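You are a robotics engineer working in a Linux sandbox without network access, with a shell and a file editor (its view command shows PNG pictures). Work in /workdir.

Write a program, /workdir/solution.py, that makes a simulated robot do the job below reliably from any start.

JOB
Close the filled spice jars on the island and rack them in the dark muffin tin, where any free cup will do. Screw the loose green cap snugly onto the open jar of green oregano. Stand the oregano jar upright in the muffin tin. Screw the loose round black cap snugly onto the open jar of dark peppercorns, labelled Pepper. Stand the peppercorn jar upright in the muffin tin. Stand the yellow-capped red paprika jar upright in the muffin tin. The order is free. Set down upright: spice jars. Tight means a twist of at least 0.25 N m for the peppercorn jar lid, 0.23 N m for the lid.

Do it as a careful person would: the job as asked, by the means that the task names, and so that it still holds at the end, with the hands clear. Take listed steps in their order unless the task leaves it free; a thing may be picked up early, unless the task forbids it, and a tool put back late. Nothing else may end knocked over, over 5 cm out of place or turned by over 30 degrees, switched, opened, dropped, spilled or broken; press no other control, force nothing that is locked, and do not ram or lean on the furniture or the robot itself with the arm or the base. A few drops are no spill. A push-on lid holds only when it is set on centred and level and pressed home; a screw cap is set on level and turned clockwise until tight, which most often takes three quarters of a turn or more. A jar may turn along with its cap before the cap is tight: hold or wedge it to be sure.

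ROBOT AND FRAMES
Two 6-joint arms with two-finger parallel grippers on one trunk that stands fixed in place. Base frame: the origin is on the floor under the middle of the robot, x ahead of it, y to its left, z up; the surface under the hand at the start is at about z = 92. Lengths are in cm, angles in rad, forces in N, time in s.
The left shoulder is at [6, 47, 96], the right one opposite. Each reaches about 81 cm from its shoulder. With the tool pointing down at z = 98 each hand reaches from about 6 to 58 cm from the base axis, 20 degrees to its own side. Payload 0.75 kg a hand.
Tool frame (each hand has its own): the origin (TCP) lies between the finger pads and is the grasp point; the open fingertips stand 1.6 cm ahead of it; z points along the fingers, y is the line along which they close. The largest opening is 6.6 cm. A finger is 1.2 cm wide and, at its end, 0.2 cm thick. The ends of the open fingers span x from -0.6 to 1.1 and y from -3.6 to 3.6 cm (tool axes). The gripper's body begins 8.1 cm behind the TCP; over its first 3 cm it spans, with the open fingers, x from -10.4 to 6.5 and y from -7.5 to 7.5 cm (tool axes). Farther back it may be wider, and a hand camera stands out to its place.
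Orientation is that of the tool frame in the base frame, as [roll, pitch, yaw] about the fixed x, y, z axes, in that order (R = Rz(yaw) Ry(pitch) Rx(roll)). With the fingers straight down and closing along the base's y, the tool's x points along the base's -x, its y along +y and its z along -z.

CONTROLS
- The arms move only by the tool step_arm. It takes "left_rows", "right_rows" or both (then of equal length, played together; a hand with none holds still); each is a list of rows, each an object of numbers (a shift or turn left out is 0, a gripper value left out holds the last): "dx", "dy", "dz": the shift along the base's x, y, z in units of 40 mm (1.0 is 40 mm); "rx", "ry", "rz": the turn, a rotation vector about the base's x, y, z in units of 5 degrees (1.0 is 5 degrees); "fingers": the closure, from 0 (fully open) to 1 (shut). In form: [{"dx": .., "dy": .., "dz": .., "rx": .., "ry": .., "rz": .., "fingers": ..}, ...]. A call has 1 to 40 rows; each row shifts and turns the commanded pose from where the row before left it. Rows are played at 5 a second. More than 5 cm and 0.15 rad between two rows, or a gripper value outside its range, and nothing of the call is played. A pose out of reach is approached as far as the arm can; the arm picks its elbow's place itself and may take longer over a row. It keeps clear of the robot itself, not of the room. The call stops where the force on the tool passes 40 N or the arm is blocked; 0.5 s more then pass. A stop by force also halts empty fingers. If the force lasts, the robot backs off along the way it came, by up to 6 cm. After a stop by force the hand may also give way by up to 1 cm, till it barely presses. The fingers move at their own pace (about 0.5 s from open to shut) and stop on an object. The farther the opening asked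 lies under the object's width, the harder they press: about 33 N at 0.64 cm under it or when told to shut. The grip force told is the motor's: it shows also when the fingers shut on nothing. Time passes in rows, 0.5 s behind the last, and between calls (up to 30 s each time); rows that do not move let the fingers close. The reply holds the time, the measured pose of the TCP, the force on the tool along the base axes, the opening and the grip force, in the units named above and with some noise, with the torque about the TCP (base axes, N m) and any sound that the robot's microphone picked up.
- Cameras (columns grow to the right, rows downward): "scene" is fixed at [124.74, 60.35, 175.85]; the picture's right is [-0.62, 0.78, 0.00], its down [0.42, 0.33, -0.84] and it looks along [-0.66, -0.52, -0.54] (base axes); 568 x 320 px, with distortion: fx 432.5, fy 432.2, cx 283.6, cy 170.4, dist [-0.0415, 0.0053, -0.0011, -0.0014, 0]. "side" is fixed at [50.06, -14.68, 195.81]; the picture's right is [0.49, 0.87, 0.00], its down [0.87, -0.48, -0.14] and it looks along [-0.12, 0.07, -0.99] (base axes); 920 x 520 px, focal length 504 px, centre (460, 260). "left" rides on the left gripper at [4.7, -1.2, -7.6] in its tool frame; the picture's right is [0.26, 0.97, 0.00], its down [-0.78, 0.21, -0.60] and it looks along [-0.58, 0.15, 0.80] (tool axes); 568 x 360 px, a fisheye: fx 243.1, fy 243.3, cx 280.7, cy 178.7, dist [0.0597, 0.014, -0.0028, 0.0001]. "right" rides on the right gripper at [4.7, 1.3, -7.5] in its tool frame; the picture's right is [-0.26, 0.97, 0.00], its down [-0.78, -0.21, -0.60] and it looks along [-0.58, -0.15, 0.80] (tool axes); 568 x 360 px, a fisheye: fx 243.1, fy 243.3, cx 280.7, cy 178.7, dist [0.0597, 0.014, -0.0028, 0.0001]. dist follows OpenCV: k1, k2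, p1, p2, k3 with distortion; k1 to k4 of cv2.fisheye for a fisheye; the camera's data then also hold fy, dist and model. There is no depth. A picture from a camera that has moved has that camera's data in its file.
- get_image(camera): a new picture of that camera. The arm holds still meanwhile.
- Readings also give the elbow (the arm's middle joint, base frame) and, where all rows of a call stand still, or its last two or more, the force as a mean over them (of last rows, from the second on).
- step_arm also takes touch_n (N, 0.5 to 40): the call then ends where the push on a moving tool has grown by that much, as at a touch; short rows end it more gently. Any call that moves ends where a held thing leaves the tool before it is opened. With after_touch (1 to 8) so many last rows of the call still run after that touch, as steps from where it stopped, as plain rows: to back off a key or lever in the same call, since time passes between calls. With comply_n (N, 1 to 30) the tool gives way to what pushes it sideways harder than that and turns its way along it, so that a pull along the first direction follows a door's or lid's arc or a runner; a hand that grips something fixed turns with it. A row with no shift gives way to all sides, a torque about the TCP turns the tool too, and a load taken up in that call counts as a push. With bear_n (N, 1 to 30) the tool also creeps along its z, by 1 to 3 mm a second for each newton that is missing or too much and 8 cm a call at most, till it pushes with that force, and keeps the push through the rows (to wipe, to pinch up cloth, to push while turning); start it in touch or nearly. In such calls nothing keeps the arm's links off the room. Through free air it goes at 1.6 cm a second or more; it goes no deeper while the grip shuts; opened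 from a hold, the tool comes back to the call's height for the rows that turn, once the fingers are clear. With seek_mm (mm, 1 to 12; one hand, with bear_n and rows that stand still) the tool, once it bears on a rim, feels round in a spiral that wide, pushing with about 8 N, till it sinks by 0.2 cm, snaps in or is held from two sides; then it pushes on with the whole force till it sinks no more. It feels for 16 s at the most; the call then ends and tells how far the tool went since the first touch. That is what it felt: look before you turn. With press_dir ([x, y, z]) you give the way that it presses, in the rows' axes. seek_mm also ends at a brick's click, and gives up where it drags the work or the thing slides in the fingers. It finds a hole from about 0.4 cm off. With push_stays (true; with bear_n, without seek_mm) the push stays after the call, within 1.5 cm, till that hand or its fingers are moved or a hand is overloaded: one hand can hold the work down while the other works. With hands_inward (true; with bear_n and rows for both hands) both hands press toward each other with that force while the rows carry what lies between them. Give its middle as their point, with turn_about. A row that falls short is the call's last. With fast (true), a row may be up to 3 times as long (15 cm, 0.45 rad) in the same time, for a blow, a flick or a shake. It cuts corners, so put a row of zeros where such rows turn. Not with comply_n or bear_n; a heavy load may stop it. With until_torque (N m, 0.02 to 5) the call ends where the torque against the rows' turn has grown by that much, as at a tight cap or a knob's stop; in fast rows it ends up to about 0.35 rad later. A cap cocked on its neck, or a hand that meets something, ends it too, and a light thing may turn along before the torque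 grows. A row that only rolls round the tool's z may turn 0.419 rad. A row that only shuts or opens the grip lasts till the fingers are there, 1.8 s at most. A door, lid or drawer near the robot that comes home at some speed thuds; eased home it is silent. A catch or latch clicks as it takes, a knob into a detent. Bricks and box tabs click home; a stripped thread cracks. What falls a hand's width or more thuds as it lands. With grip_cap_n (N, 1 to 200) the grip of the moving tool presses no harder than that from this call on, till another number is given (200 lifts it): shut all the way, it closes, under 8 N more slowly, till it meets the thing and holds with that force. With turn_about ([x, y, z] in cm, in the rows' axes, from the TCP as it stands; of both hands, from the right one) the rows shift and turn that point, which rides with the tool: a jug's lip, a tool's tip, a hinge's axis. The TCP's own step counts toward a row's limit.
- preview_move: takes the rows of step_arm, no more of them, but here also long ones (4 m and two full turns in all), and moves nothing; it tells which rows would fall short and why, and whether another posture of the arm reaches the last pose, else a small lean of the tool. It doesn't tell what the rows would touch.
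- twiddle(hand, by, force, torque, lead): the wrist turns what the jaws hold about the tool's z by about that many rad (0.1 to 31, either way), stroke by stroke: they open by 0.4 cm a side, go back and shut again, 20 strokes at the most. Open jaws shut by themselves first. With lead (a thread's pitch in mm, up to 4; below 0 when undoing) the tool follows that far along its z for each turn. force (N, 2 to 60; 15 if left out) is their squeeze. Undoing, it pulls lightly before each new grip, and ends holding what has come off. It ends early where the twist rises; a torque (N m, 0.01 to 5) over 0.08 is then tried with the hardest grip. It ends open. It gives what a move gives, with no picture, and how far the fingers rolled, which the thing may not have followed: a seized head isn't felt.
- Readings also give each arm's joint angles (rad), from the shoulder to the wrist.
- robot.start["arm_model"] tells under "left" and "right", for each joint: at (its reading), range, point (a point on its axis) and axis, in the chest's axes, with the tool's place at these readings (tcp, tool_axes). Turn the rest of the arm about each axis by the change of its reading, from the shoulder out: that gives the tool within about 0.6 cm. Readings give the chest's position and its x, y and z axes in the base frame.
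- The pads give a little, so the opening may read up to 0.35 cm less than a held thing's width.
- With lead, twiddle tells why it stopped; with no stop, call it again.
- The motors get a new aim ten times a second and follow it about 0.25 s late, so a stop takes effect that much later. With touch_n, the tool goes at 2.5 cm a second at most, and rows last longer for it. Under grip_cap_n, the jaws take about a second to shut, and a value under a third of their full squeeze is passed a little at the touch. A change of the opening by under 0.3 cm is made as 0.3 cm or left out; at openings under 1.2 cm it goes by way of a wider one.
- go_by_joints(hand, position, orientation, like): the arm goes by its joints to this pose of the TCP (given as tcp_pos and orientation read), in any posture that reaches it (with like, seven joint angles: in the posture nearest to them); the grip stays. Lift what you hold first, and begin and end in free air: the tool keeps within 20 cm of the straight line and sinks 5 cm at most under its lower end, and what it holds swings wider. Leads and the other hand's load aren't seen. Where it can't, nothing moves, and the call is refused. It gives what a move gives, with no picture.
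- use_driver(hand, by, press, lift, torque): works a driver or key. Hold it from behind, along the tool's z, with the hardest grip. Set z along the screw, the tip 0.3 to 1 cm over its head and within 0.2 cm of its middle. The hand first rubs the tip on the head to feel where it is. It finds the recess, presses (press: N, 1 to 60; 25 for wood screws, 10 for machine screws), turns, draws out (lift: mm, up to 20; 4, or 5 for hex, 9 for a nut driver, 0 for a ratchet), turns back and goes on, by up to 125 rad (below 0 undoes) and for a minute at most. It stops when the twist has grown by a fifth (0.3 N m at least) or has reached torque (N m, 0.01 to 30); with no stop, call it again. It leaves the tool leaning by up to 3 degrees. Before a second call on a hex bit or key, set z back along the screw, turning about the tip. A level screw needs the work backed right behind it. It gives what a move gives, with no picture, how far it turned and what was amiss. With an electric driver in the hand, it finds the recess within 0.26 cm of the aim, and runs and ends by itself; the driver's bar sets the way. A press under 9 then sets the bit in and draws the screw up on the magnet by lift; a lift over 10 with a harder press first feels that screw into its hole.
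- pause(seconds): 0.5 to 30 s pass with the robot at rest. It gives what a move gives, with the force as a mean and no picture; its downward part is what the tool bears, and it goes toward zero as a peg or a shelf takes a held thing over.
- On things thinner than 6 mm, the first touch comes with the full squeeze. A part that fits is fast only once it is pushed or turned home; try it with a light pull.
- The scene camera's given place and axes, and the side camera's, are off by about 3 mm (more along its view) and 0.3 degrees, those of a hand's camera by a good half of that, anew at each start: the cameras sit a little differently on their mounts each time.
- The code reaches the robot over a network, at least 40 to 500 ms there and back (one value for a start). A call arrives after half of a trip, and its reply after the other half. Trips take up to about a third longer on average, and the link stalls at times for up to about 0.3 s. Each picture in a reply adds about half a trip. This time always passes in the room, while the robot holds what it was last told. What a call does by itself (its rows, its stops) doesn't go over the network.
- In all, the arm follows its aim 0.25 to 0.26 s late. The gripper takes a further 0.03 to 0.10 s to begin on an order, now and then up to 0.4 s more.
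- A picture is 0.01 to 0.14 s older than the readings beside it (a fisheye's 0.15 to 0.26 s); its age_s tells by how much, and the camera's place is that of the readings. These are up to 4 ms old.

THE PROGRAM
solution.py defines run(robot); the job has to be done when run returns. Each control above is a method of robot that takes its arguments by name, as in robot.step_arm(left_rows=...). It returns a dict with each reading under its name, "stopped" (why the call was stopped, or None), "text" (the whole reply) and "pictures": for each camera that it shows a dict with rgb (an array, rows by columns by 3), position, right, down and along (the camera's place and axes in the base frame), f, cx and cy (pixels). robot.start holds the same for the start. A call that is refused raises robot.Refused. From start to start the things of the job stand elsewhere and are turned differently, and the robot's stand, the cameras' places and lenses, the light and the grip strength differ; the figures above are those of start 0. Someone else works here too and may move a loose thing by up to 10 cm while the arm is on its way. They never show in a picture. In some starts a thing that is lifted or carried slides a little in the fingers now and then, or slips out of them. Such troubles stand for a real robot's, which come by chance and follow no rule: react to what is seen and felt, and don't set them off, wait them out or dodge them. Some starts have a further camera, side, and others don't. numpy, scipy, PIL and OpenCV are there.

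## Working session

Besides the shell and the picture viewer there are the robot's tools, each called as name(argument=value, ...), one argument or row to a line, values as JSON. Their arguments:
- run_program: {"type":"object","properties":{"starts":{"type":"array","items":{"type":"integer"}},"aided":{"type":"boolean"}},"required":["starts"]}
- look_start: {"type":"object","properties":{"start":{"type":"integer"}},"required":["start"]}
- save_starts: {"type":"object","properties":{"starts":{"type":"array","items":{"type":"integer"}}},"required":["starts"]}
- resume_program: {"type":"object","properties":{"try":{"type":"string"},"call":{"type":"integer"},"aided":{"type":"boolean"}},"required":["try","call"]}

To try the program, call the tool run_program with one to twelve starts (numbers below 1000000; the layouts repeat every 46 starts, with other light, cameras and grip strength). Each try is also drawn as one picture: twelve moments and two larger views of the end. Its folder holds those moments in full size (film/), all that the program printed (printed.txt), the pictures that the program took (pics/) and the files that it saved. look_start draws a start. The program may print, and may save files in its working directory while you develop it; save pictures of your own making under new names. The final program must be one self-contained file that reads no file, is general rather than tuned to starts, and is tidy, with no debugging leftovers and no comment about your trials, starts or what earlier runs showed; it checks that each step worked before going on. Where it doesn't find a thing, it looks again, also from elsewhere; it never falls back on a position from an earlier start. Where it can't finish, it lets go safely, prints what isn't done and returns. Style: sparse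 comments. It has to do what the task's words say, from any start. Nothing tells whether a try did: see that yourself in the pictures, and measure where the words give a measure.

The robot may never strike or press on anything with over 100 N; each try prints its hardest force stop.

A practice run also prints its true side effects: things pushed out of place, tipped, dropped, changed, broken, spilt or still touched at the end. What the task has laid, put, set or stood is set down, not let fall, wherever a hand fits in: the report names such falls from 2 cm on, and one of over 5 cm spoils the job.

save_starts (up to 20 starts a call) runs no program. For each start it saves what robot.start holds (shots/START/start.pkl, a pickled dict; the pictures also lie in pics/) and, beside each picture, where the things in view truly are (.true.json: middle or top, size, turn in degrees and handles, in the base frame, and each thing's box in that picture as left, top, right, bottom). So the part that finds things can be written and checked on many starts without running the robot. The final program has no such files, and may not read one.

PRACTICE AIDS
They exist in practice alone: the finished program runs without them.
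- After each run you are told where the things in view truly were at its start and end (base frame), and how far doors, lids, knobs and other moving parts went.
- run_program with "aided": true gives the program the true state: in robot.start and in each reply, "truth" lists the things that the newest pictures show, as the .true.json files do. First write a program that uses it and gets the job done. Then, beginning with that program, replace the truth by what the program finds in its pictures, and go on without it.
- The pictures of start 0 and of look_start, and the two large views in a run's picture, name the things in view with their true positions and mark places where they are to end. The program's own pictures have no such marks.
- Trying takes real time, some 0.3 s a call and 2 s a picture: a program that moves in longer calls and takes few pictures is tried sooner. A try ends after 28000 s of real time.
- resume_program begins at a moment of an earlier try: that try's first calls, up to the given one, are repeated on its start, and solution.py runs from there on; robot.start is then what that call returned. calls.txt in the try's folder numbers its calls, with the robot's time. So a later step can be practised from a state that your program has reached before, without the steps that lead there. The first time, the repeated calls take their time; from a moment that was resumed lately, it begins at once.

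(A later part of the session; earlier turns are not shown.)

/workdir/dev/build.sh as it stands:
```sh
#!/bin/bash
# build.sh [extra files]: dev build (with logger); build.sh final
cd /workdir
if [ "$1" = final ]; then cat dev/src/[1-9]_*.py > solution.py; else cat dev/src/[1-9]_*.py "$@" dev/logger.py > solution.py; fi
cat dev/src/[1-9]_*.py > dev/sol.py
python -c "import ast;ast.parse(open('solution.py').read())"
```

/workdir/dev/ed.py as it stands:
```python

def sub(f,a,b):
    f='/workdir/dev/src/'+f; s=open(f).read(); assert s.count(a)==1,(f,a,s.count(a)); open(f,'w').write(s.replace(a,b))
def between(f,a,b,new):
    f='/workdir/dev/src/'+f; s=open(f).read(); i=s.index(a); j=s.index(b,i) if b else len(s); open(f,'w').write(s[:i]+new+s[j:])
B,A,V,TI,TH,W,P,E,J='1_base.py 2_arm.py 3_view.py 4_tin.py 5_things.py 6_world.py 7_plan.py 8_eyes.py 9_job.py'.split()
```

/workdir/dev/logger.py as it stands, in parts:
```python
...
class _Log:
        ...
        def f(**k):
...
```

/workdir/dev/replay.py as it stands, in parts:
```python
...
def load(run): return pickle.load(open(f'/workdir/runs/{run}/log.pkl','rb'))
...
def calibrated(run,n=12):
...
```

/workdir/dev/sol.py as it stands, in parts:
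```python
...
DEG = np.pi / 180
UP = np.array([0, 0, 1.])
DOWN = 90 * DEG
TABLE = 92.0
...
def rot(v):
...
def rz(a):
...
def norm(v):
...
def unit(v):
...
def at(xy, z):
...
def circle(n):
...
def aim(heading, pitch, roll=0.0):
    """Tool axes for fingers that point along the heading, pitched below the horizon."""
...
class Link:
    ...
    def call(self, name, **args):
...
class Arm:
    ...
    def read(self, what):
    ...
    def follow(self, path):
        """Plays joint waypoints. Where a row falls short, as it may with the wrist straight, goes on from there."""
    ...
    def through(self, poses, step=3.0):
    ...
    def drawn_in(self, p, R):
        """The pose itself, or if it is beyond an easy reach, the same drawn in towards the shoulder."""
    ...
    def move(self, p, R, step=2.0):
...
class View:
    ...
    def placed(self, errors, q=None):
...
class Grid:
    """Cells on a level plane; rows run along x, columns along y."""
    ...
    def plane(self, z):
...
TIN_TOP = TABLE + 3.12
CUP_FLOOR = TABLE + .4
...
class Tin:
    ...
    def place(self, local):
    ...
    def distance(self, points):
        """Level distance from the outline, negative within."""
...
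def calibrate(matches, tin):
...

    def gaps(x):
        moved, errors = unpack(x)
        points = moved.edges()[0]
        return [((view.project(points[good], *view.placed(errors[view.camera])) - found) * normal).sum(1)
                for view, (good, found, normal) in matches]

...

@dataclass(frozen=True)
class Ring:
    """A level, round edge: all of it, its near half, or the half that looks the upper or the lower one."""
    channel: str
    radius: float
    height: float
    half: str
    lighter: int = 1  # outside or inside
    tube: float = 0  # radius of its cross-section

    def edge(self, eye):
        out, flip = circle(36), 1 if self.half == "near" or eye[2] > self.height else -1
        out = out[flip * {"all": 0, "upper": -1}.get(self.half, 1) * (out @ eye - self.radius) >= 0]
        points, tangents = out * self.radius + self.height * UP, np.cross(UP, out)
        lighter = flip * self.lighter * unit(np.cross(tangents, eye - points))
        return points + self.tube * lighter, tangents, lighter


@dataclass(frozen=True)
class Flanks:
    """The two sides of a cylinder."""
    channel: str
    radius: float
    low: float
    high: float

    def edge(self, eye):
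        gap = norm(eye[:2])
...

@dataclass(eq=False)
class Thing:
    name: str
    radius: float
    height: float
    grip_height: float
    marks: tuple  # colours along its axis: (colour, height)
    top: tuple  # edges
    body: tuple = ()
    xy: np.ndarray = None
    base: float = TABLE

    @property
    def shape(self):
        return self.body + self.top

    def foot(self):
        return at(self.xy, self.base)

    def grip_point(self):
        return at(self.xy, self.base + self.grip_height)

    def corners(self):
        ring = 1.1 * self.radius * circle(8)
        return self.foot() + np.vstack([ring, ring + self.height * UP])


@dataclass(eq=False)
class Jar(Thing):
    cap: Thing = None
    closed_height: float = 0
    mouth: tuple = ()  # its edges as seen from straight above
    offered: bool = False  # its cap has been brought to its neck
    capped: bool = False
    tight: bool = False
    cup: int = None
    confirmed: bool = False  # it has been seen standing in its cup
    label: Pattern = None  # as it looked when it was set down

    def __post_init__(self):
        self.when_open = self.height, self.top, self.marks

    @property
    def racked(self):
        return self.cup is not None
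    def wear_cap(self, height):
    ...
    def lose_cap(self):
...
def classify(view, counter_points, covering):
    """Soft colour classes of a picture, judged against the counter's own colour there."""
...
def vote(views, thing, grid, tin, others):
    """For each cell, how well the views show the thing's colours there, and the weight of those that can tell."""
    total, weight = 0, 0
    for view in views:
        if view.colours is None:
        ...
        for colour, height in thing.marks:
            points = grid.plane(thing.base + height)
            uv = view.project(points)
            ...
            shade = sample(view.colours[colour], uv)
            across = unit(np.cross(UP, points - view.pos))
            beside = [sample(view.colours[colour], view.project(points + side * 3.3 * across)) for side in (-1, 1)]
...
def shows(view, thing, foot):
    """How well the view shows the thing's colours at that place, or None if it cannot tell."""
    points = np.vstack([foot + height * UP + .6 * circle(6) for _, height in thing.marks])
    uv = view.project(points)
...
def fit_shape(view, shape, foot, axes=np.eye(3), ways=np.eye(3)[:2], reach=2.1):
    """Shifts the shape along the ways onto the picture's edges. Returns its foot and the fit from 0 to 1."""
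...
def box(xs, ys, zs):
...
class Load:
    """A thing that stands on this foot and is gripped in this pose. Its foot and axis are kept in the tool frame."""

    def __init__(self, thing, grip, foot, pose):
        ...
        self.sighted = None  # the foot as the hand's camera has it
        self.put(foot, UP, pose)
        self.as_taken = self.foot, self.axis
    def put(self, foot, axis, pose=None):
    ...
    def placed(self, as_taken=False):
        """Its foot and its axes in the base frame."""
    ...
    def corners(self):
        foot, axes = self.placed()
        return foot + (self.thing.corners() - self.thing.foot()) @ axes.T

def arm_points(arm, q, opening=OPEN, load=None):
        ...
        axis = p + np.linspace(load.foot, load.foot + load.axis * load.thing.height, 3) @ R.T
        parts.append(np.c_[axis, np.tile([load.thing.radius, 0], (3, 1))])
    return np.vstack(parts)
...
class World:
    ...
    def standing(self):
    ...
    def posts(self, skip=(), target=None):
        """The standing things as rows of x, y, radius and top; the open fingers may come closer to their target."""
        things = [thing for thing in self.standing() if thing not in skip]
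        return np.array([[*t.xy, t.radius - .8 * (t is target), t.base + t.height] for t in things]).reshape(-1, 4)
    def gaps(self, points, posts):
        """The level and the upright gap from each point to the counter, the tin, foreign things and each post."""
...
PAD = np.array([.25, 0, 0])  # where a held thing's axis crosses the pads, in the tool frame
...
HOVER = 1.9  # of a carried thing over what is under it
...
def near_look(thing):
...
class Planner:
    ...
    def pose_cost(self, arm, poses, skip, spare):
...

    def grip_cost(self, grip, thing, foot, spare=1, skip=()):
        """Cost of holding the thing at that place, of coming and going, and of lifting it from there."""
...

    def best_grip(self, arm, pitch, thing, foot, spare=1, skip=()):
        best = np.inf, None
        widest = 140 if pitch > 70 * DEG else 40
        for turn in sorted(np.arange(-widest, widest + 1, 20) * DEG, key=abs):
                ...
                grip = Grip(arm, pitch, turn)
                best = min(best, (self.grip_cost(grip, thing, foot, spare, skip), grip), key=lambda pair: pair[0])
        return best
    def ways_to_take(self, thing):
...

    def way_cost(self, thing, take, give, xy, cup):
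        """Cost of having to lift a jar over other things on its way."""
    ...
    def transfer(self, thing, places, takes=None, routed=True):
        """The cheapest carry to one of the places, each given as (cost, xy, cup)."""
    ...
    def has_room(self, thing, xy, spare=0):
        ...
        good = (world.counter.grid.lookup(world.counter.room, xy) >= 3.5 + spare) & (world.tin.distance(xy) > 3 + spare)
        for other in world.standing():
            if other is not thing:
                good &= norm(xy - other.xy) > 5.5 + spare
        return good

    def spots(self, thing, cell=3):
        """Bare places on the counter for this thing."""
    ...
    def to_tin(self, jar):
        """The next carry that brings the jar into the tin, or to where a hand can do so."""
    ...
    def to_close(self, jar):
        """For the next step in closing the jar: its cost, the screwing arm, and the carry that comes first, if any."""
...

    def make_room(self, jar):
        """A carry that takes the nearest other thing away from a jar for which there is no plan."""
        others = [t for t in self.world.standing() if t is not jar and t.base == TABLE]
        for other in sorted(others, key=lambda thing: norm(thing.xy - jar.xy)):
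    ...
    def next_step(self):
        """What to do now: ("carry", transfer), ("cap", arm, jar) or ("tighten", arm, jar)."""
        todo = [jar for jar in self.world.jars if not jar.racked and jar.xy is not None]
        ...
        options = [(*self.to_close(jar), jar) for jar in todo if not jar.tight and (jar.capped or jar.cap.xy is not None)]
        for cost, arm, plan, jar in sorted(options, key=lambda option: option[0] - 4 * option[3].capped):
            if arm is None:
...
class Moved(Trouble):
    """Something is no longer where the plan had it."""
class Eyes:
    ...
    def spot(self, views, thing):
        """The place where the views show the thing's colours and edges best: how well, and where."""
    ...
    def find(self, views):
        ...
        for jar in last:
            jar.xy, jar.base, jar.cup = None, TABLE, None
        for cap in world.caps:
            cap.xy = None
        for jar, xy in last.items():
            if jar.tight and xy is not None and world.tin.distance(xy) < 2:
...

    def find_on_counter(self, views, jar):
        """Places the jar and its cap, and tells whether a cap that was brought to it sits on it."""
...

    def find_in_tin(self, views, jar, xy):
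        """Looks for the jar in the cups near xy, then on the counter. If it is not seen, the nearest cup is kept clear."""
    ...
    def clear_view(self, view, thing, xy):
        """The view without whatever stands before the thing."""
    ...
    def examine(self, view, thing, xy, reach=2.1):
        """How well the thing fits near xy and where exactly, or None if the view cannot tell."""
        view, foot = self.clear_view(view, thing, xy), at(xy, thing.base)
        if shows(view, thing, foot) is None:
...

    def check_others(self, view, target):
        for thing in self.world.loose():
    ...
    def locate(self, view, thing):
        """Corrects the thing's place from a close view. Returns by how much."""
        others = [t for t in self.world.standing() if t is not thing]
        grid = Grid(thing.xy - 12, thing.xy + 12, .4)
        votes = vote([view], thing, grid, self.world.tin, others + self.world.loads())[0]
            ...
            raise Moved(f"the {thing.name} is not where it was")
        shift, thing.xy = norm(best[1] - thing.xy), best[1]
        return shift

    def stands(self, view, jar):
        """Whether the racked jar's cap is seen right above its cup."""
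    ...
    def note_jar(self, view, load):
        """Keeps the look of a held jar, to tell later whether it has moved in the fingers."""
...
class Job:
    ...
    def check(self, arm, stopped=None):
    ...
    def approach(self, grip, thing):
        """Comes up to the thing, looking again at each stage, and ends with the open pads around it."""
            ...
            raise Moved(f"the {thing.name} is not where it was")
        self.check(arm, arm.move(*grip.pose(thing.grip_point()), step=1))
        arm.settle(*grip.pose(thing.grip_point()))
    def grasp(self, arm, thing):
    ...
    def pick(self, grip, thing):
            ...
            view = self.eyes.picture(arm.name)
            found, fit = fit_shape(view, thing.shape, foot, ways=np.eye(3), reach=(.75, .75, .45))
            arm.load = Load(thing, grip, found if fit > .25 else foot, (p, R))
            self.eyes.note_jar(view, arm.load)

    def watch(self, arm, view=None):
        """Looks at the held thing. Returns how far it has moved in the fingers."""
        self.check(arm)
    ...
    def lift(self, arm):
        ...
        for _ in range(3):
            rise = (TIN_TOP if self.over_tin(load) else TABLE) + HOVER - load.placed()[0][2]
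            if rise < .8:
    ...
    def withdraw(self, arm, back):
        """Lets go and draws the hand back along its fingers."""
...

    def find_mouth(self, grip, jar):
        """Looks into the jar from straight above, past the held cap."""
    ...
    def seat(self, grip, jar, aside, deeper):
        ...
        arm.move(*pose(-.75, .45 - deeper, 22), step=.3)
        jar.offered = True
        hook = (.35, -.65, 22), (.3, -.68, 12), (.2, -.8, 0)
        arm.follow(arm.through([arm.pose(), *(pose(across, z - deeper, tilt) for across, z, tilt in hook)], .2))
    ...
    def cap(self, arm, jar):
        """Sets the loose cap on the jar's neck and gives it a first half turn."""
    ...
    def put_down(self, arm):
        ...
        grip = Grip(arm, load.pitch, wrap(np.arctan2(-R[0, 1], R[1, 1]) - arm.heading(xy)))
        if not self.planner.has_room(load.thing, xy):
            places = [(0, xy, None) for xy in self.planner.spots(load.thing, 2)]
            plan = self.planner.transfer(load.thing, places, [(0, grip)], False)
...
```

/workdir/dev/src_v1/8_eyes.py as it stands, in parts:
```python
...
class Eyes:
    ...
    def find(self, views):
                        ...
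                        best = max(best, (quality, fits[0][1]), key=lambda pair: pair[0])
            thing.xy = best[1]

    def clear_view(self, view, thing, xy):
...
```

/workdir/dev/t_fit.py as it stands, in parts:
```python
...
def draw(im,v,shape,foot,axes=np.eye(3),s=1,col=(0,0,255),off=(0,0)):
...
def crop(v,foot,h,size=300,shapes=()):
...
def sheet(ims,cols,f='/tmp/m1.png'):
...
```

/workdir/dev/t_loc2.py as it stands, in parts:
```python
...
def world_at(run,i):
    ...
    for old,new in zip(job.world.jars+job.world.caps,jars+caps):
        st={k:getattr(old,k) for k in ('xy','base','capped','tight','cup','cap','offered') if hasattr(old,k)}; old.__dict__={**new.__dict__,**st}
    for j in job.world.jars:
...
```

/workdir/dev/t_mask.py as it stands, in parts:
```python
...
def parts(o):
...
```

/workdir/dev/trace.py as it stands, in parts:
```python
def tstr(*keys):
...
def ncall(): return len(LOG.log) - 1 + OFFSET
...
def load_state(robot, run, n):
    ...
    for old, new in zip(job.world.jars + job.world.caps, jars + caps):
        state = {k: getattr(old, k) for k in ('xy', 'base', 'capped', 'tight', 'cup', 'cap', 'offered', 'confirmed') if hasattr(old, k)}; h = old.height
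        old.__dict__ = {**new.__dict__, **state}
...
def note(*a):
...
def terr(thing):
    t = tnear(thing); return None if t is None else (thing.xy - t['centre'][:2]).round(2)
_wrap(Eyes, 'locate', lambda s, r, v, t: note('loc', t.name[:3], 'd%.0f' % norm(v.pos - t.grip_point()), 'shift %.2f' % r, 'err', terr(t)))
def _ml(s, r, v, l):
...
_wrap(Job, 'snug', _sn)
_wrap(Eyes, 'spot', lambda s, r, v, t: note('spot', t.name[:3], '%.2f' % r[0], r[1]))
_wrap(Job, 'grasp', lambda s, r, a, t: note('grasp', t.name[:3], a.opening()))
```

```bash
cd /workdir/dev && python t_show.py 027_start133 left 84 100 | cut -c1-140; grep -E '^#(8[0-9]|9[0-9]|1[01][0-9]) ' ../runs/027_start133/details.txt | cut -c1-130; python - <<'EOF'
import pickle
L=pickle.load(open('/workdir/runs/027_start133/log.pkl','rb')); print(L[94][2]['text'][:900])
print([(i,k['camera']) for i,(n,k,r) in enumerate(L[:121]) if n=='get_image' and i>84])
EOF
cat t_pics.py
```

```text
84 step 2  t154.3 [ 32.6 -12.4 100.5] F [-6. 25. -4.] o6.59 g0
85 paus 0 {'seconds': 0.5} t155.5 [ 32.6 -12.5 100.4] F [-6. 24. -3.] o6.59 g0
86 get_image {'camera': 'left'}
87 step 5  t157.6 [ 36.  -13.9  97.6] F [-8. 27. -1.] o6.59 g0
88 step 2  t158.9 [ 36.  -14.   97.6] F [-5. 15.  1.] o4.21 g33
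89 get_image {'camera': 'left'}
90 step 4  t160.8 [ 36.  -13.9  98.9] F [ 1. -2. -9.] o4.21 g33
91 get_image {'camera': 'left'}
92 step 2  t162.2 [ 35.9 -13.5  99.8] F [ 2. -5. -9.] o4.21 g33
93 get_image {'camera': 'left'}
94 step 8  t166.0 [ 37.8 -11.  104.2] F [-2.  7. -3.] o0.00 g24
95 step 2  t167.1 [ 37.8 -11.  104.3] F [-0. -2.  1.] o0.00 g24
96 step 7  t169.3 [ 32.9  -9.1 109. ] F [  7. -27.   6.] o0.00 g24
97 step 2  t170.8 [ 32.9  -9.1 109. ] F [  7. -27.   5.] o6.59 g0
98 step 33  t178.1 [ 28.   58.1 117.7] F [ 1. -1. -9.] o6.59 g0
99 get_image {'camera': 'scene'}
100 get_image {'camera': 'side'}
#80 loc pap d24 shift 0.23 err None
#83 loc pap d17 shift 0.10 err None
#86 loc pap d13 shift 0.03 err None
#88 grasp pap 4.21
#91 load pap moved 0.00 fit 0.66 foot [ 36.8 -14.1  93. ] t0 None o4.21
#93 load pap moved 0.00 fit 0.66 foot [ 36.7 -13.5  93.8] t1 None o4.21
clock: 166.0
left_tcp_pos: [37.78, -11.04, 104.24]
left_orientation: [2.952, 0.899, 2.527]
left_ft_force: [-2.1, 6.7, -2.7]
left_moment: [-0.23, -0.15, -0.23]
left_opening: 0.0
left_gripper_force: 23.8
left_joint angles: [1.255, 0.768, 0.0, 0.702, -0.745, 1.117, 0.874]
left_elbow: [13.78, 23.1, 113.39]
right_tcp_pos: [28.53, -57.72, 116.37]
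right_orientation: [-3.121, -0.018, 2.711]
right_ft_force: [-1.9, 0.9, -3.9]
right_moment: [-0.18, -0.36, 0.01]
right_opening: 6.59
right_gripper_force: 0.0
right_joint angles: [-0.428, -0.295, 0.0, 1.531, -0.021, 1.925, -0.005]
right_elbow: [3.21, -45.7, 126.43]
left joints allow a turn about the tool's z of: [3.84, -2.094]
chest position: [-0.0, 0.01, 95.99]
chest axes: [[1.0, 0.0, 0.0], [0.0, 1.0, 0.0], [0.0, 0.0, 1.0]]
stopped in row 8 (left hand): the held thing left the tool; the commanded pose is now the measured one
[(86, 'left'), (89, 'left'), (91, 'left'), (93, 'left'), (99, 'scene'), (100, 'side'), (103, 'left'), (106, 'left'), (109, 'left'), (113, 'right'), (116, 'right'), (119, 'right')]
# t_pics.py run:call ... -> sheet of raw pictures
from t_fit import *
ims=[]; cache={}
cols=int(sys.argv[1])
for a in sys.argv[2:]:
    run,i=a.split(':'); L=cache.setdefault(run,None) or load(run); cache[run]=L
    p=list(L[int(i)][2]['pictures'].values())[0]; im=cv2.resize(p['rgb'][:,:,::-1],(568,360)).copy()
    cv2.putText(im,a[4:],(5,14),0,.5,(0,0,255),1); ims.append(im)
sheet(ims,cols)
```

View /workdir/runs/027_start133/film.png

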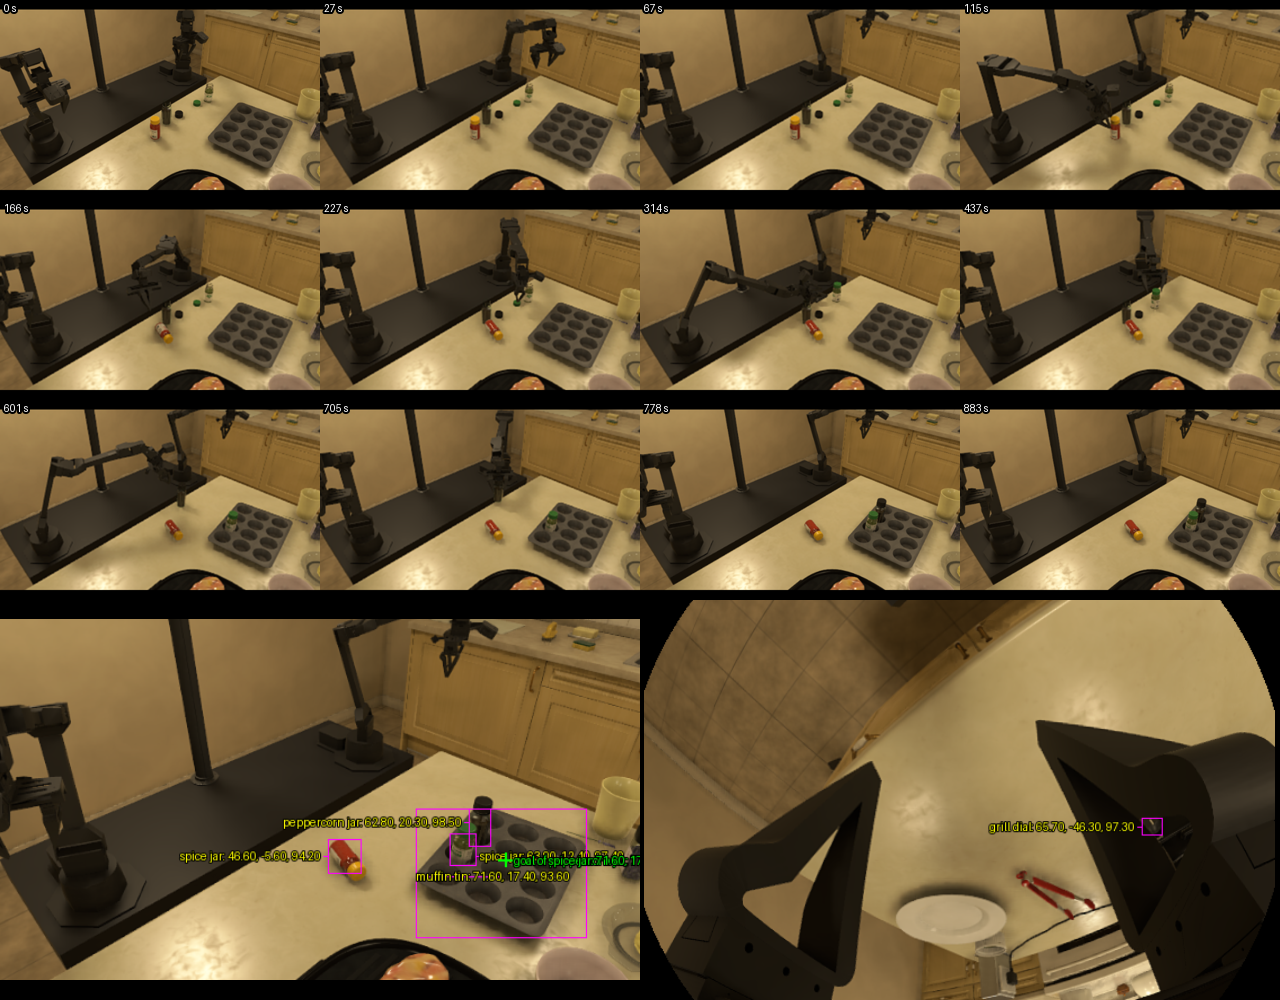

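```bash
cd /workdir/dev && cat > t_x.py <<'EOF'
from t_loc2 import *
job=world_at('027_start133',130); W=job.world; P=job.planner
for t in W.jars+W.caps: t.xy=None
jar=W.jars[0]; W.tin.x=120
def ok(arm,xy,yaw,pitch,turn):
    R=rz(yaw)@rot([turn,0,0])@aim(0,DOWN+pitch); low=(box((-.2,.95),(-3.5,3.5),(1.6,))@R.T)[:,2].min()
    sh=max(0,(.35-2.15-low+(R@PAD)[2])/-R[2,2])
    if sh>1.15: return False
    pt=at(xy,TABLE+2.15); f=lambda b:(arm.drawn_in(pt-R@(PAD+(b+sh)*UP),R) if b else (pt-R@(PAD+sh*UP),R))
    poses=[f(0),f(4.2),f(8.5)]
    if abs((poses[1][0]-poses[0][0])@R[:,1])>.7: return False
    return P.pose_cost(arm,poses,[jar],0)<np.inf
for xy in [(32,0),(38,0),(44,0),(50,0),(56,0),(38,10),(44,10),(50,10),(56,10),(38,20),(46,20),(54,20),(40,35),(50,35)]:
    print(xy,''.join('#' if any(ok(a,np.array(xy,float),y*DEG,p*DEG,t*DEG) for a in W.arms for p in (12,20,30,42,55) for t in (0,-10,10,-20,20,-28,28)) else '.' for y in range(0,360,10)))
EOF
python t_x.py; grep -h ' spot ' ../runs/027*/details.txt | awk '{print $3,$4}' | sort | awk '{a[$1]=a[$1]" "$2} END{for(k in a)print k,a[k]}'
```

```text
(32, 0) ####################################
(38, 0) ####################################
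(44, 0) ..#################################.
(50, 0) ......#########################.....
(56, 0) ........#####################.......
(38, 10) ####################################
(44, 10) ###############################..###
(50, 10) .###########################........
(56, 10) .....####################...........
(38, 20) ####################################
(46, 20) ####################################
(54, 20) ###############################.....
(40, 35) ####################################
(50, 35) ####################################
pap  0.05 0.05 0.05 0.05 0.05 0.56 0.56 0.57 0.58 0.58 0.58 0.60 0.62 0.62 0.63 0.65 0.69
gre  0.50 0.55 0.62 0.63 0.63 0.64 0.65 0.65 0.65 0.66 0.66 0.68 0.68
ore  0.29 0.31 0.31 0.31 0.35 0.36 0.36 0.36 0.38 0.40 0.41 0.45 0.45
pep  0.16 0.22 0.24 0.26 0.27 0.31 0.32 0.34 0.34 0.40 0.42 0.43 0.44
bla  0.55 0.58 0.64 0.66 0.67 0.67 0.67 0.67 0.67 0.67 0.68 0.68 0.71
```

```bash
cd /workdir/dev && cp -r src src_v5 && python - <<'EOF'
import sys; sys.path.insert(0,'/workdir/dev')
from ed import *
# things
between(TH,"""    base: float = TABLE

    @property
    def shape(self):""","""@dataclass(eq=False)
class Jar""",'''    base: float = TABLE
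    fallen: float = None  # where its top points if it lies on its side; xy is then under its grip point

    @property
    def shape(self):
        return self.body + self.top

    @property
    def axes(self):
        return np.eye(3) if self.fallen is None else aim(self.fallen, 0)

    def foot(self, xy=None):
        under = at(self.xy if xy is None else xy, self.base)
        return under if self.fallen is None else under + self.radius * UP - self.grip_height * self.axes[:, 2]

    def grip_point(self, xy=None):
        return self.foot(xy) + self.grip_height * self.axes[:, 2]

    def hull(self):
        ring = 1.1 * self.radius * circle(8)
        return np.vstack([ring, ring + self.height * UP])

    def corners(self):
        return self.foot() + self.hull() @ self.axes.T

    def posts(self):
        """Upright cylinders that cover it, as x, y, radius and top."""
        if self.fallen is None:
            return [(*self.xy, self.radius, self.base + self.height)]
        middles = self.foot() + np.linspace(1.2, self.height - 1.2, 5)[:, None] * self.axes[:, 2]
        return [(x, y, self.radius, z + self.radius) for x, y, z in middles]


''')
sub(TH,"points = grid.plane(thing.base + height)","points = grid.plane(0) + thing.foot((0, 0)) + height * thing.axes[:, 2]")
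sub(TH,"across = unit(np.cross(UP, points - view.pos))","across = unit(np.cross(thing.axes[:, 2], points - view.pos))")
sub(TH,"points = np.vstack([foot + height * UP + .6 * circle(6) for","points = np.vstack([foot + height * thing.axes[:, 2] + .6 * circle(6) for")
# world
sub(W,"self.put(foot, UP, pose)","self.put(foot, thing.axes[:, 2], pose)")
sub(W,"A thing that stands on this foot and is gripped in this pose.","A thing with its foot here, gripped in this pose.")
sub(W,"return foot + (self.thing.corners() - self.thing.foot()) @ axes.T","return foot + self.thing.hull() @ axes.T")
sub(W,"""        parts.append(np.c_[axis, np.tile([load.thing.radius, 0], (3, 1))])""","""        parts.append(np.c_[axis, np.tile([1, norm((R @ load.axis)[:2])], (3, 1)) * load.thing.radius])""")
between(W,"        things = [thing for thing in self.standing() if thing not in skip]","    def gaps(",'''        posts = [(x, y, radius - .8 * (thing is target), top)
                 for thing in self.standing() if thing not in skip for x, y, radius, top in thing.posts()]
        return np.array(posts).reshape(-1, 4)

''')
# plan
sub(P,'''@dataclass(frozen=True)
class Transfer:''','''@dataclass(frozen=True)
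class LyingGrip:
    """A grip from above across a fallen jar, with the pitch that it has once the jar stands."""
    arm: Arm
    pitch: float
    turn: float  # about the jar's axis
    jar: Jar

    def axes(self):
        return rz(self.jar.fallen) @ rot([self.turn, 0, 0]) @ aim(0, DOWN + self.pitch)

    def shallow(self):
        """How far the pads stay short of the jar's axis, to keep the open fingertips off the counter."""
        R = self.axes()
        tips = (box((-.2, .95), (-3.5, 3.5), (1.6,)) - PAD) @ R[2]
        return max(0, (tips.min() + self.jar.radius - .35) / R[2, 2])

    def pose(self, point, back=0.0):
        R = self.axes()
        p = point - R @ (PAD + (back + self.shallow()) * UP)
        return self.arm.drawn_in(p, R) if back else (p, R)

    facing = pose


@dataclass(frozen=True)
class Transfer:''')
between(P,"    def grip_cost(self","    def best_grip(",'''    def grip_cost(self, grip, thing, point, spare=1, skip=()):
        """Cost of holding the thing with its grip point there, of coming and going, and of lifting it from there."""
        near, in_tin = near_look(thing), self.world.tin.distance(point) < 0
        lift = 0 if thing in self.world.caps or thing.fallen is not None else HOVER + (TIN_TOP - CUP_FLOOR) * in_tin
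        poses = [grip.pose(point), grip.pose(point + lift * UP), grip.pose(point, near / 2), grip.pose(point, near)]
        if abs((poses[2][0] - poses[0][0]) @ poses[0][1][:, 1]) > .7:
            return np.inf
        return self.pose_cost(grip.arm, poses, [thing, *skip], spare) + .4 * abs(grip.turn)

''')
sub(P,"""        best = np.inf, None
        widest""","""        best, point = (np.inf, None), foot + thing.grip_height * UP
        widest""")
sub(P,"self.grip_cost(grip, thing, foot, spare, skip), grip)","self.grip_cost(grip, thing, point, spare, skip), grip)")
sub(P,'''    def way_cost(self''','''    def ways_to_lift(self, jar, pitches=(14, 22, 32, 44, 56)):
        for arm, pitch, turn in itertools.product(self.world.arms, pitches, (0, -10, 10, -20, 20, -28, 28)):
            grip = LyingGrip(arm, pitch * DEG, turn * DEG, jar)
            cost = self.grip_cost(grip, jar, jar.grip_point(), 0) if grip.shallow() < 1.15 else np.inf
            if cost < np.inf:
                yield cost + 3 * grip.shallow() + abs(pitch - 28) / 20, grip

    def way_cost(self''')
between(P,"        for other in world.standing():\n            if other is not thing:\n                good &=","    def spots(",'''        for post in world.posts([thing]):
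            good &= norm(xy - post[:2]) > 5.5 + spare
        return good

''')
sub(P,'''    def make_room(self, jar):''','''    def to_stand(self, jar):
        """The step that stands a fallen jar up, or else one that draws it to where that can be done."""
        home, takes = jar.xy, sorted(self.ways_to_lift(jar), key=lambda way: way[0])
        plan = self.transfer(jar, [(0, xy, None) for xy in self.spots(jar, 2)], takes[:8], False)
        if plan:
            return "carry", plan
        grips = [grip for _, grip in sorted(self.ways_to_lift(jar, (0, -16, -32)), key=lambda way: way[0])[:4]]
        body = np.array(jar.posts())[:, :2]
        for shift in np.vstack([length * circle(16)[:, :2] for length in (6, 10, 15)]):
            swept = body + np.linspace(.4, 1, 4)[:, None, None] * shift
            if self.has_room(jar, swept).all():
                jar.xy = home + shift
                easy = min((cost for cost, _ in self.ways_to_lift(jar)), default=np.inf) < 3
                jar.xy = home
                for grip in grips if easy else ():
                    if all(self.grip_cost(grip, jar, jar.grip_point(home + k * shift), 0) < np.inf for k in (.3, .65, 1)):
                        return "draw", grip, home + shift
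        return None

    def make_room(self, jar):''')
sub(P,"if t is not jar and t.base == TABLE]","if t is not jar and t.base == TABLE and t.fallen is None]")
between(P,'''        """What to do now:''',"        for cost, arm, plan, jar in sorted(options",'''        """What to do now: the name of one of the job's methods, and its arguments."""
        todo = [jar for jar in self.world.jars if not jar.racked and jar.xy is not None]
        upright = [jar for jar in todo if jar.fallen is None]
        for jar in todo:
            step = jar not in upright and self.to_stand(jar)
            if step:
                return step
        for jar in upright:
            plan = jar.tight and self.to_tin(jar)
            if plan:
                return "carry", plan
        options = [(*self.to_close(jar), jar) for jar in upright if not jar.tight and (jar.capped or jar.cap.xy is not None)]
''')
# eyes
sub(E,"jar.xy, jar.base, jar.cup = None, TABLE, None\n        for cap","jar.xy, jar.base, jar.cup, jar.fallen = None, TABLE, None, None\n        for cap")
between(E,"    def find_on_counter(","    def find_in_tin(",'''    def place(self, views, jar):
        """Looks for the jar on the counter, upright or else on its side. Returns how well it shows."""
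        jar.xy, jar.fallen = None, None
        best = *self.spot(views, jar), None
        for jar.fallen in np.arange(0, 360, 15) * DEG if best[0] < .25 and jar.touched else ():
            score, xy = self.spot(views, jar)
            best = max(best, (.8 * score, xy, jar.fallen), key=lambda option: option[0])
        score, jar.xy, jar.fallen = best
        return score

    def find_on_counter(self, views, jar):
        """Places the jar and its cap, and tells whether a cap that was brought to it sits on it."""
        if jar.offered and not jar.tight:
            jar.wear_cap(jar.closed_height + .2)
            if self.place(views, jar) < max(.15, self.spot(views, jar.cap)[0]):
                jar.lose_cap()
                jar.xy = None
        if jar.xy is None:
            self.place(views, jar)
        if not jar.capped:
            jar.cap.xy = self.spot(views, jar.cap)[1]

''')
sub(E,"""        jar.xy, jar.base, jar.cup = None, TABLE, None
        score, jar.xy = self.spot(views + close, jar)
        if score < .2:
            jar.xy, jar.base, jar.cup = places[cups[0]], CUP_FLOOR, cups[0]""","""        jar.base, jar.cup = TABLE, None
        if self.place(views + close, jar) < .2:
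            jar.xy, jar.base, jar.cup, jar.fallen = places[cups[0]], CUP_FLOOR, cups[0], None""")
between(E,"        view, foot = self.clear_view(view, thing, xy), at(xy, thing.base)","    def check_others(",'''        view, foot = self.clear_view(view, thing, xy), thing.foot(xy)
        if shows(view, thing, foot) is None:
            return None
        ray, ways = unit(thing.grip_point(xy) - view.pos), np.eye(3)[:2]
        if ray[2] > -.35:  # a level view says little about distance
            ways, reach = np.array([unit(np.cross(UP, ray)), UP]), (reach, .6)
        found, fit = fit_shape(view, thing.shape, foot, thing.axes, ways, reach)
        return fit * (shows(view, thing, found) or 0), xy + (found - foot)[:2]

    def align(self, view, jar):
        """Corrects which way a fallen jar points."""
        fits = []
        for jar.fallen in jar.fallen + np.arange(-15, 16, 2.5) * DEG:
            fits.append((*(self.examine(view, jar, jar.xy, 1.05) or (0, jar.xy)), jar.fallen))
        _, jar.xy, jar.fallen = max(fits, key=lambda fit: fit[0])

''')
sub(E,"""        others = [t for t in self.world.standing() if t is not thing]
        grid = Grid(thing.xy - 12""","""        others, before = [t for t in self.world.standing() if t is not thing], thing.xy
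        if thing.fallen is not None:
            self.align(view, thing)
        grid = Grid(thing.xy - 12""")
sub(E,"""        shift, thing.xy = norm(best[1] - thing.xy), best[1]
        return shift""","""        thing.xy = best[1]
        return norm(thing.xy - before)""")
sub(TH,"    fallen: float = None  #","    touched: bool = False\n    fallen: float = None  #")
# job
sub(J,"""        self.check(arm, arm.move(*grip.pose(thing.grip_point()), step=1))""","""        thing.touched = True
        self.check(arm, arm.move(*grip.pose(thing.grip_point()), step=1))""")
sub(J,"fit_shape(view, thing.shape, foot, ways=np.eye(3), reach=(.75, .75, .45))","fit_shape(view, thing.shape, foot, thing.axes, np.eye(3), (.75, .75, .45))")
sub(J,"""            self.eyes.note_jar(view, arm.load)

""","""            self.eyes.note_jar(view, arm.load)
        thing.fallen = None

""")
sub(J,"""        jar.offered = True
""","""        jar.offered = jar.touched = True
""")
sub(J,'''    def find_mouth(self''','''    def draw(self, grip, xy):
        """Moves a fallen jar as it lies, just clear of the counter."""
        arm, jar = grip.arm, grip.jar
        self.approach(grip, jar)
        self.grasp(arm, jar)
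        (p, R), shift = arm.pose(), at(xy - jar.xy, 0)
        way = (p, R), arm.drawn_in(p + .1 * shift + UP, R), (p + shift + UP, R)
        self.check(arm, arm.follow(arm.through(way, 1)))
        arm.move(p + shift - .2 * UP, R, step=.3)
        jar.xy = jar.xy + (arm.pose()[0] - p)[:2]
        self.withdraw(arm, 7)

    def find_mouth(self''')
sub(J,"""        if not self.planner.has_room(load.thing, xy):
            places""","""        if not self.planner.has_room(load.thing, xy) or R[2] @ load.axis < .7:
            places""")
EOF
./build.sh dev/trace.py; grep -n "^def between" -A12 ed.py; grep -n "_step" -A3 trace.py | head
```

```text
4:def between(f,a,b,new):
5-    f='/workdir/dev/src/'+f; s=open(f).read(); i=s.index(a); j=s.index(b,i) if b else len(s); open(f,'w').write(s[:i]+new+s[j:])
6-B,A,V,TI,TH,W,P,E,J='1_base.py 2_arm.py 3_view.py 4_tin.py 5_things.py 6_world.py 7_plan.py 8_eyes.py 9_job.py'.split()
31:def _step(self, r):
32-    a = r[1]
33-    print('#%d' % ncall(), '%s%s%d%s' % (a.thing.name[:3], a.take.arm.name[0].upper(), round(a.take.pitch / DEG), '>%d,%d' % tuple(a.xy) if a.cup is None else '=%d' % a.cup) if r[0] == 'carry' else r[0][0].upper() + a.name[0] + r[2].name[:3], end=' ')
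34:_wrap(Planner, 'next_step', _step)
35-def _surv(self, r):
36-    import pickle
37-    pickle.dump(({n: c.errors for n, c in self.cameras.items()}, (self.world.tin.x, self.world.tin.y, self.world.tin.yaw)), open('cal.pkl', 'wb'))
```

```bash
cd /workdir/dev && python - <<'EOF'
import sys; sys.path.insert(0,'/workdir/dev')
from ed import *
sub(P,"for xy in self.spots(jar, 2)], takes[:8], False)","for xy in self.spots(jar, 2)], takes[:8])")
sub(J,"+ HOVER - load.placed()[0][2]","+ HOVER - load.corners()[:, 2].min()")
s=open('trace.py').read()
s=s.replace("""    a = r[1]
    print('#%d' % ncall(), '%s""","""    a = r[1]
    if r[0] == 'draw': return print('#%d' % ncall(), 'draw%s%d/%d>%d,%d' % (a.arm.name[0], round(a.pitch / DEG), round(a.turn / DEG), *r[2]), end=' ')
    if r[0] == 'carry' and a.thing.fallen is not None: print('UP(%d,%d y%d t%d)' % (*a.thing.xy, a.thing.fallen / DEG, round(a.take.turn / DEG)), end='')
    print('#%d' % ncall(), '%s""")
s=s.replace("'offered', 'confirmed')","'offered', 'confirmed', 'touched', 'fallen')")
s=s.replace("note('spot', t.name[:3], '%.2f' % r[0], r[1]))","t.fallen is None and note('spot', t.name[:3], '%.2f' % r[0], r[1]))\n_wrap(Eyes, 'place', lambda s, r, v, t: note('place', t.name[:3], '%.2f' % r, t.xy, t.fallen and round(t.fallen / DEG)))")
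s=s.replace("'shift %.2f' % r, 'err', terr(t)))","'shift %.2f' % r, 'err', terr(t), '' if t.fallen is None else 'yaw %.1f' % (t.fallen / DEG)))")
open('trace.py','w').write(s)
s=open('t_loc2.py').read().replace("'cap','offered')","'cap','offered','confirmed','touched','fallen')"); open('t_loc2.py','w').write(s)
EOF
./build.sh dev/trace.py
cat > t_x.py <<'EOF'
from t_loc2 import *
run='027_start133'; L,tin,arms,cams,V=calibrated(run)
job=world_at(run,121); W=job.world; views=[V[i] for i in (99,100,103,106,109,113,116,119)]
for v in views: classify(v,W.counter.points,[])
jar=W.jars[0]; jar.touched=True; t=time.time(); print(job.eyes.place(views,jar),jar.xy,jar.fallen/DEG,time.time()-t)
ims=[crop(v,jar.grip_point()-3*UP,6,300,[(jar.shape,jar.foot(),jar.axes)]) for v in views]
sheet(ims,4); t=time.time()
r=job.planner.next_step(); print(r[0],r[1].pitch/DEG if r[0]=='draw' else (r[1].take.arm.name,r[1].take.pitch/DEG,r[1].take.turn/DEG,r[1].xy,r[1].cost),r[2:],time.time()-t)
EOF
rm -f /tmp/m1.png; python t_x.py
```

```text
0.25218594725958743 [47.42 -6.02] 345.0 8.83443021774292
carry ('right', 14.0, 20.0, array([ 48, -10]), np.float64(7.4503769349899756)) () 0.5125095844268799
```

View /tmp/m1.png

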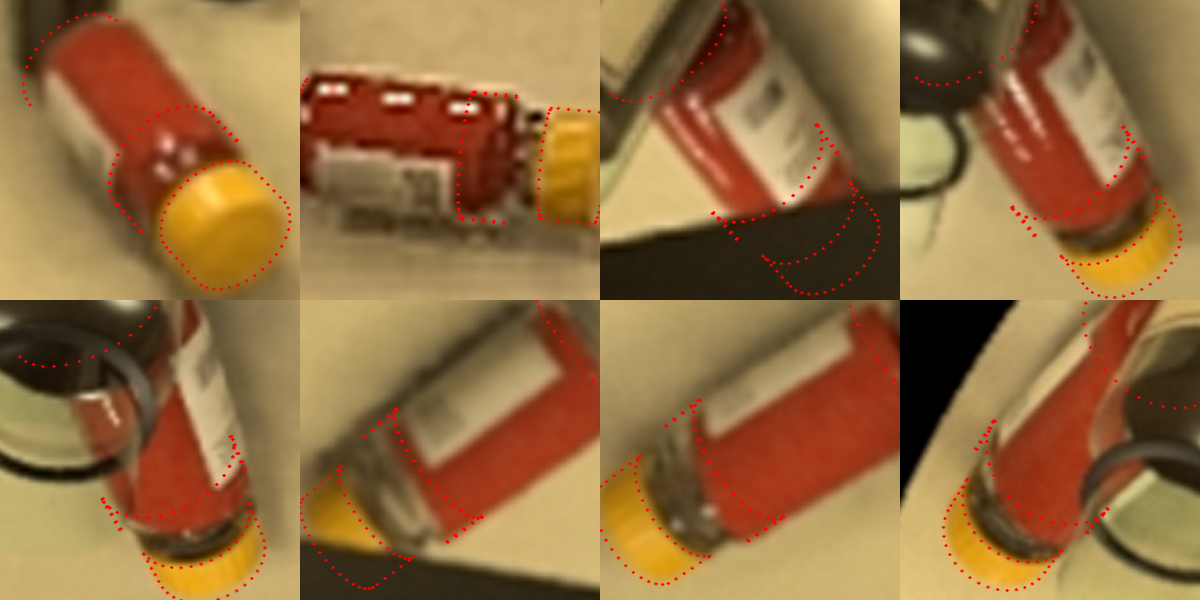

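```bash
cd /workdir/dev && python - <<'EOF'
import sys; sys.path.insert(0,'/workdir/dev')
from ed import *
sub(TH,"""        return self.body + self.top

""","""        sides = () if self.fallen is None else (Flanks(self.body[0].channel, self.radius - .05, .3, 5.6),)
        return self.body + self.top + sides

""")
EOF
cat > x_tip.py <<'EOF'

class Enough(BaseException): pass
def tip(job, jar, rng):
    P = job.planner
    for cost, grip in sorted(P.ways_to_take(jar), key=lambda w: w[0]):
        for a in rng.permutation(16) * 22.5 * DEG:
            d = np.array([np.cos(a), np.sin(a), 0])
            if not P.has_room(jar, jar.xy + np.array([4, 8, 11])[:, None] * d[:2]).all(): continue
            p, R = grip.pose(jar.grip_point()); edge = jar.foot() + jar.radius * d
            if abs(R[:, 1] @ d) > .75: continue
            T = rot(np.cross(UP, d) * 36 * DEG); pose = edge + T @ (p - edge) + .2 * UP, T @ R
            if P.pose_cost(grip.arm, [pose, (pose[0] - 6 * pose[1][:, 2], pose[1])], [jar], 0) < np.inf:
                print('TIP', jar.name[:3], round(a / DEG), end=' ')
                job.pick(grip, jar); grip.arm.move(*pose, step=.6); job.withdraw(grip.arm, 7); job.link.call('pause', seconds=3); return True
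_xstep = Job.step
def _tipstep(self):
    st = self.__dict__.setdefault('tipped', {'n': 0, 'after': 0})
    rng = np.random.default_rng(int(self.world.tin.x * 1e4) + st['n'])
    order = [self.world.jars[(k + int(self.world.tin.y * 1e3)) % 3] for k in range(3)]
    if any(j.fallen is not None for j in order):
        st['after'] += 1
        if st['after'] > 5: raise Enough
        return _xstep(self)
    print('| T', tstr('jar'))
    while st['n'] < 2:
        jar = order[st['n']]; st['n'] += 1
        if jar.xy is not None and not jar.racked and tip(self, jar, rng): raise Moved('tipped')
    raise Enough
Job.step = _tipstep
_xwork = Job.work
def _work(self):
    try: _xwork(self)
    except Enough: pass
Job.work = _work
Job.undone = lambda self: ['x']
EOF
./build.sh dev/trace.py dev/x_tip.py
```

```text
(no output)
```

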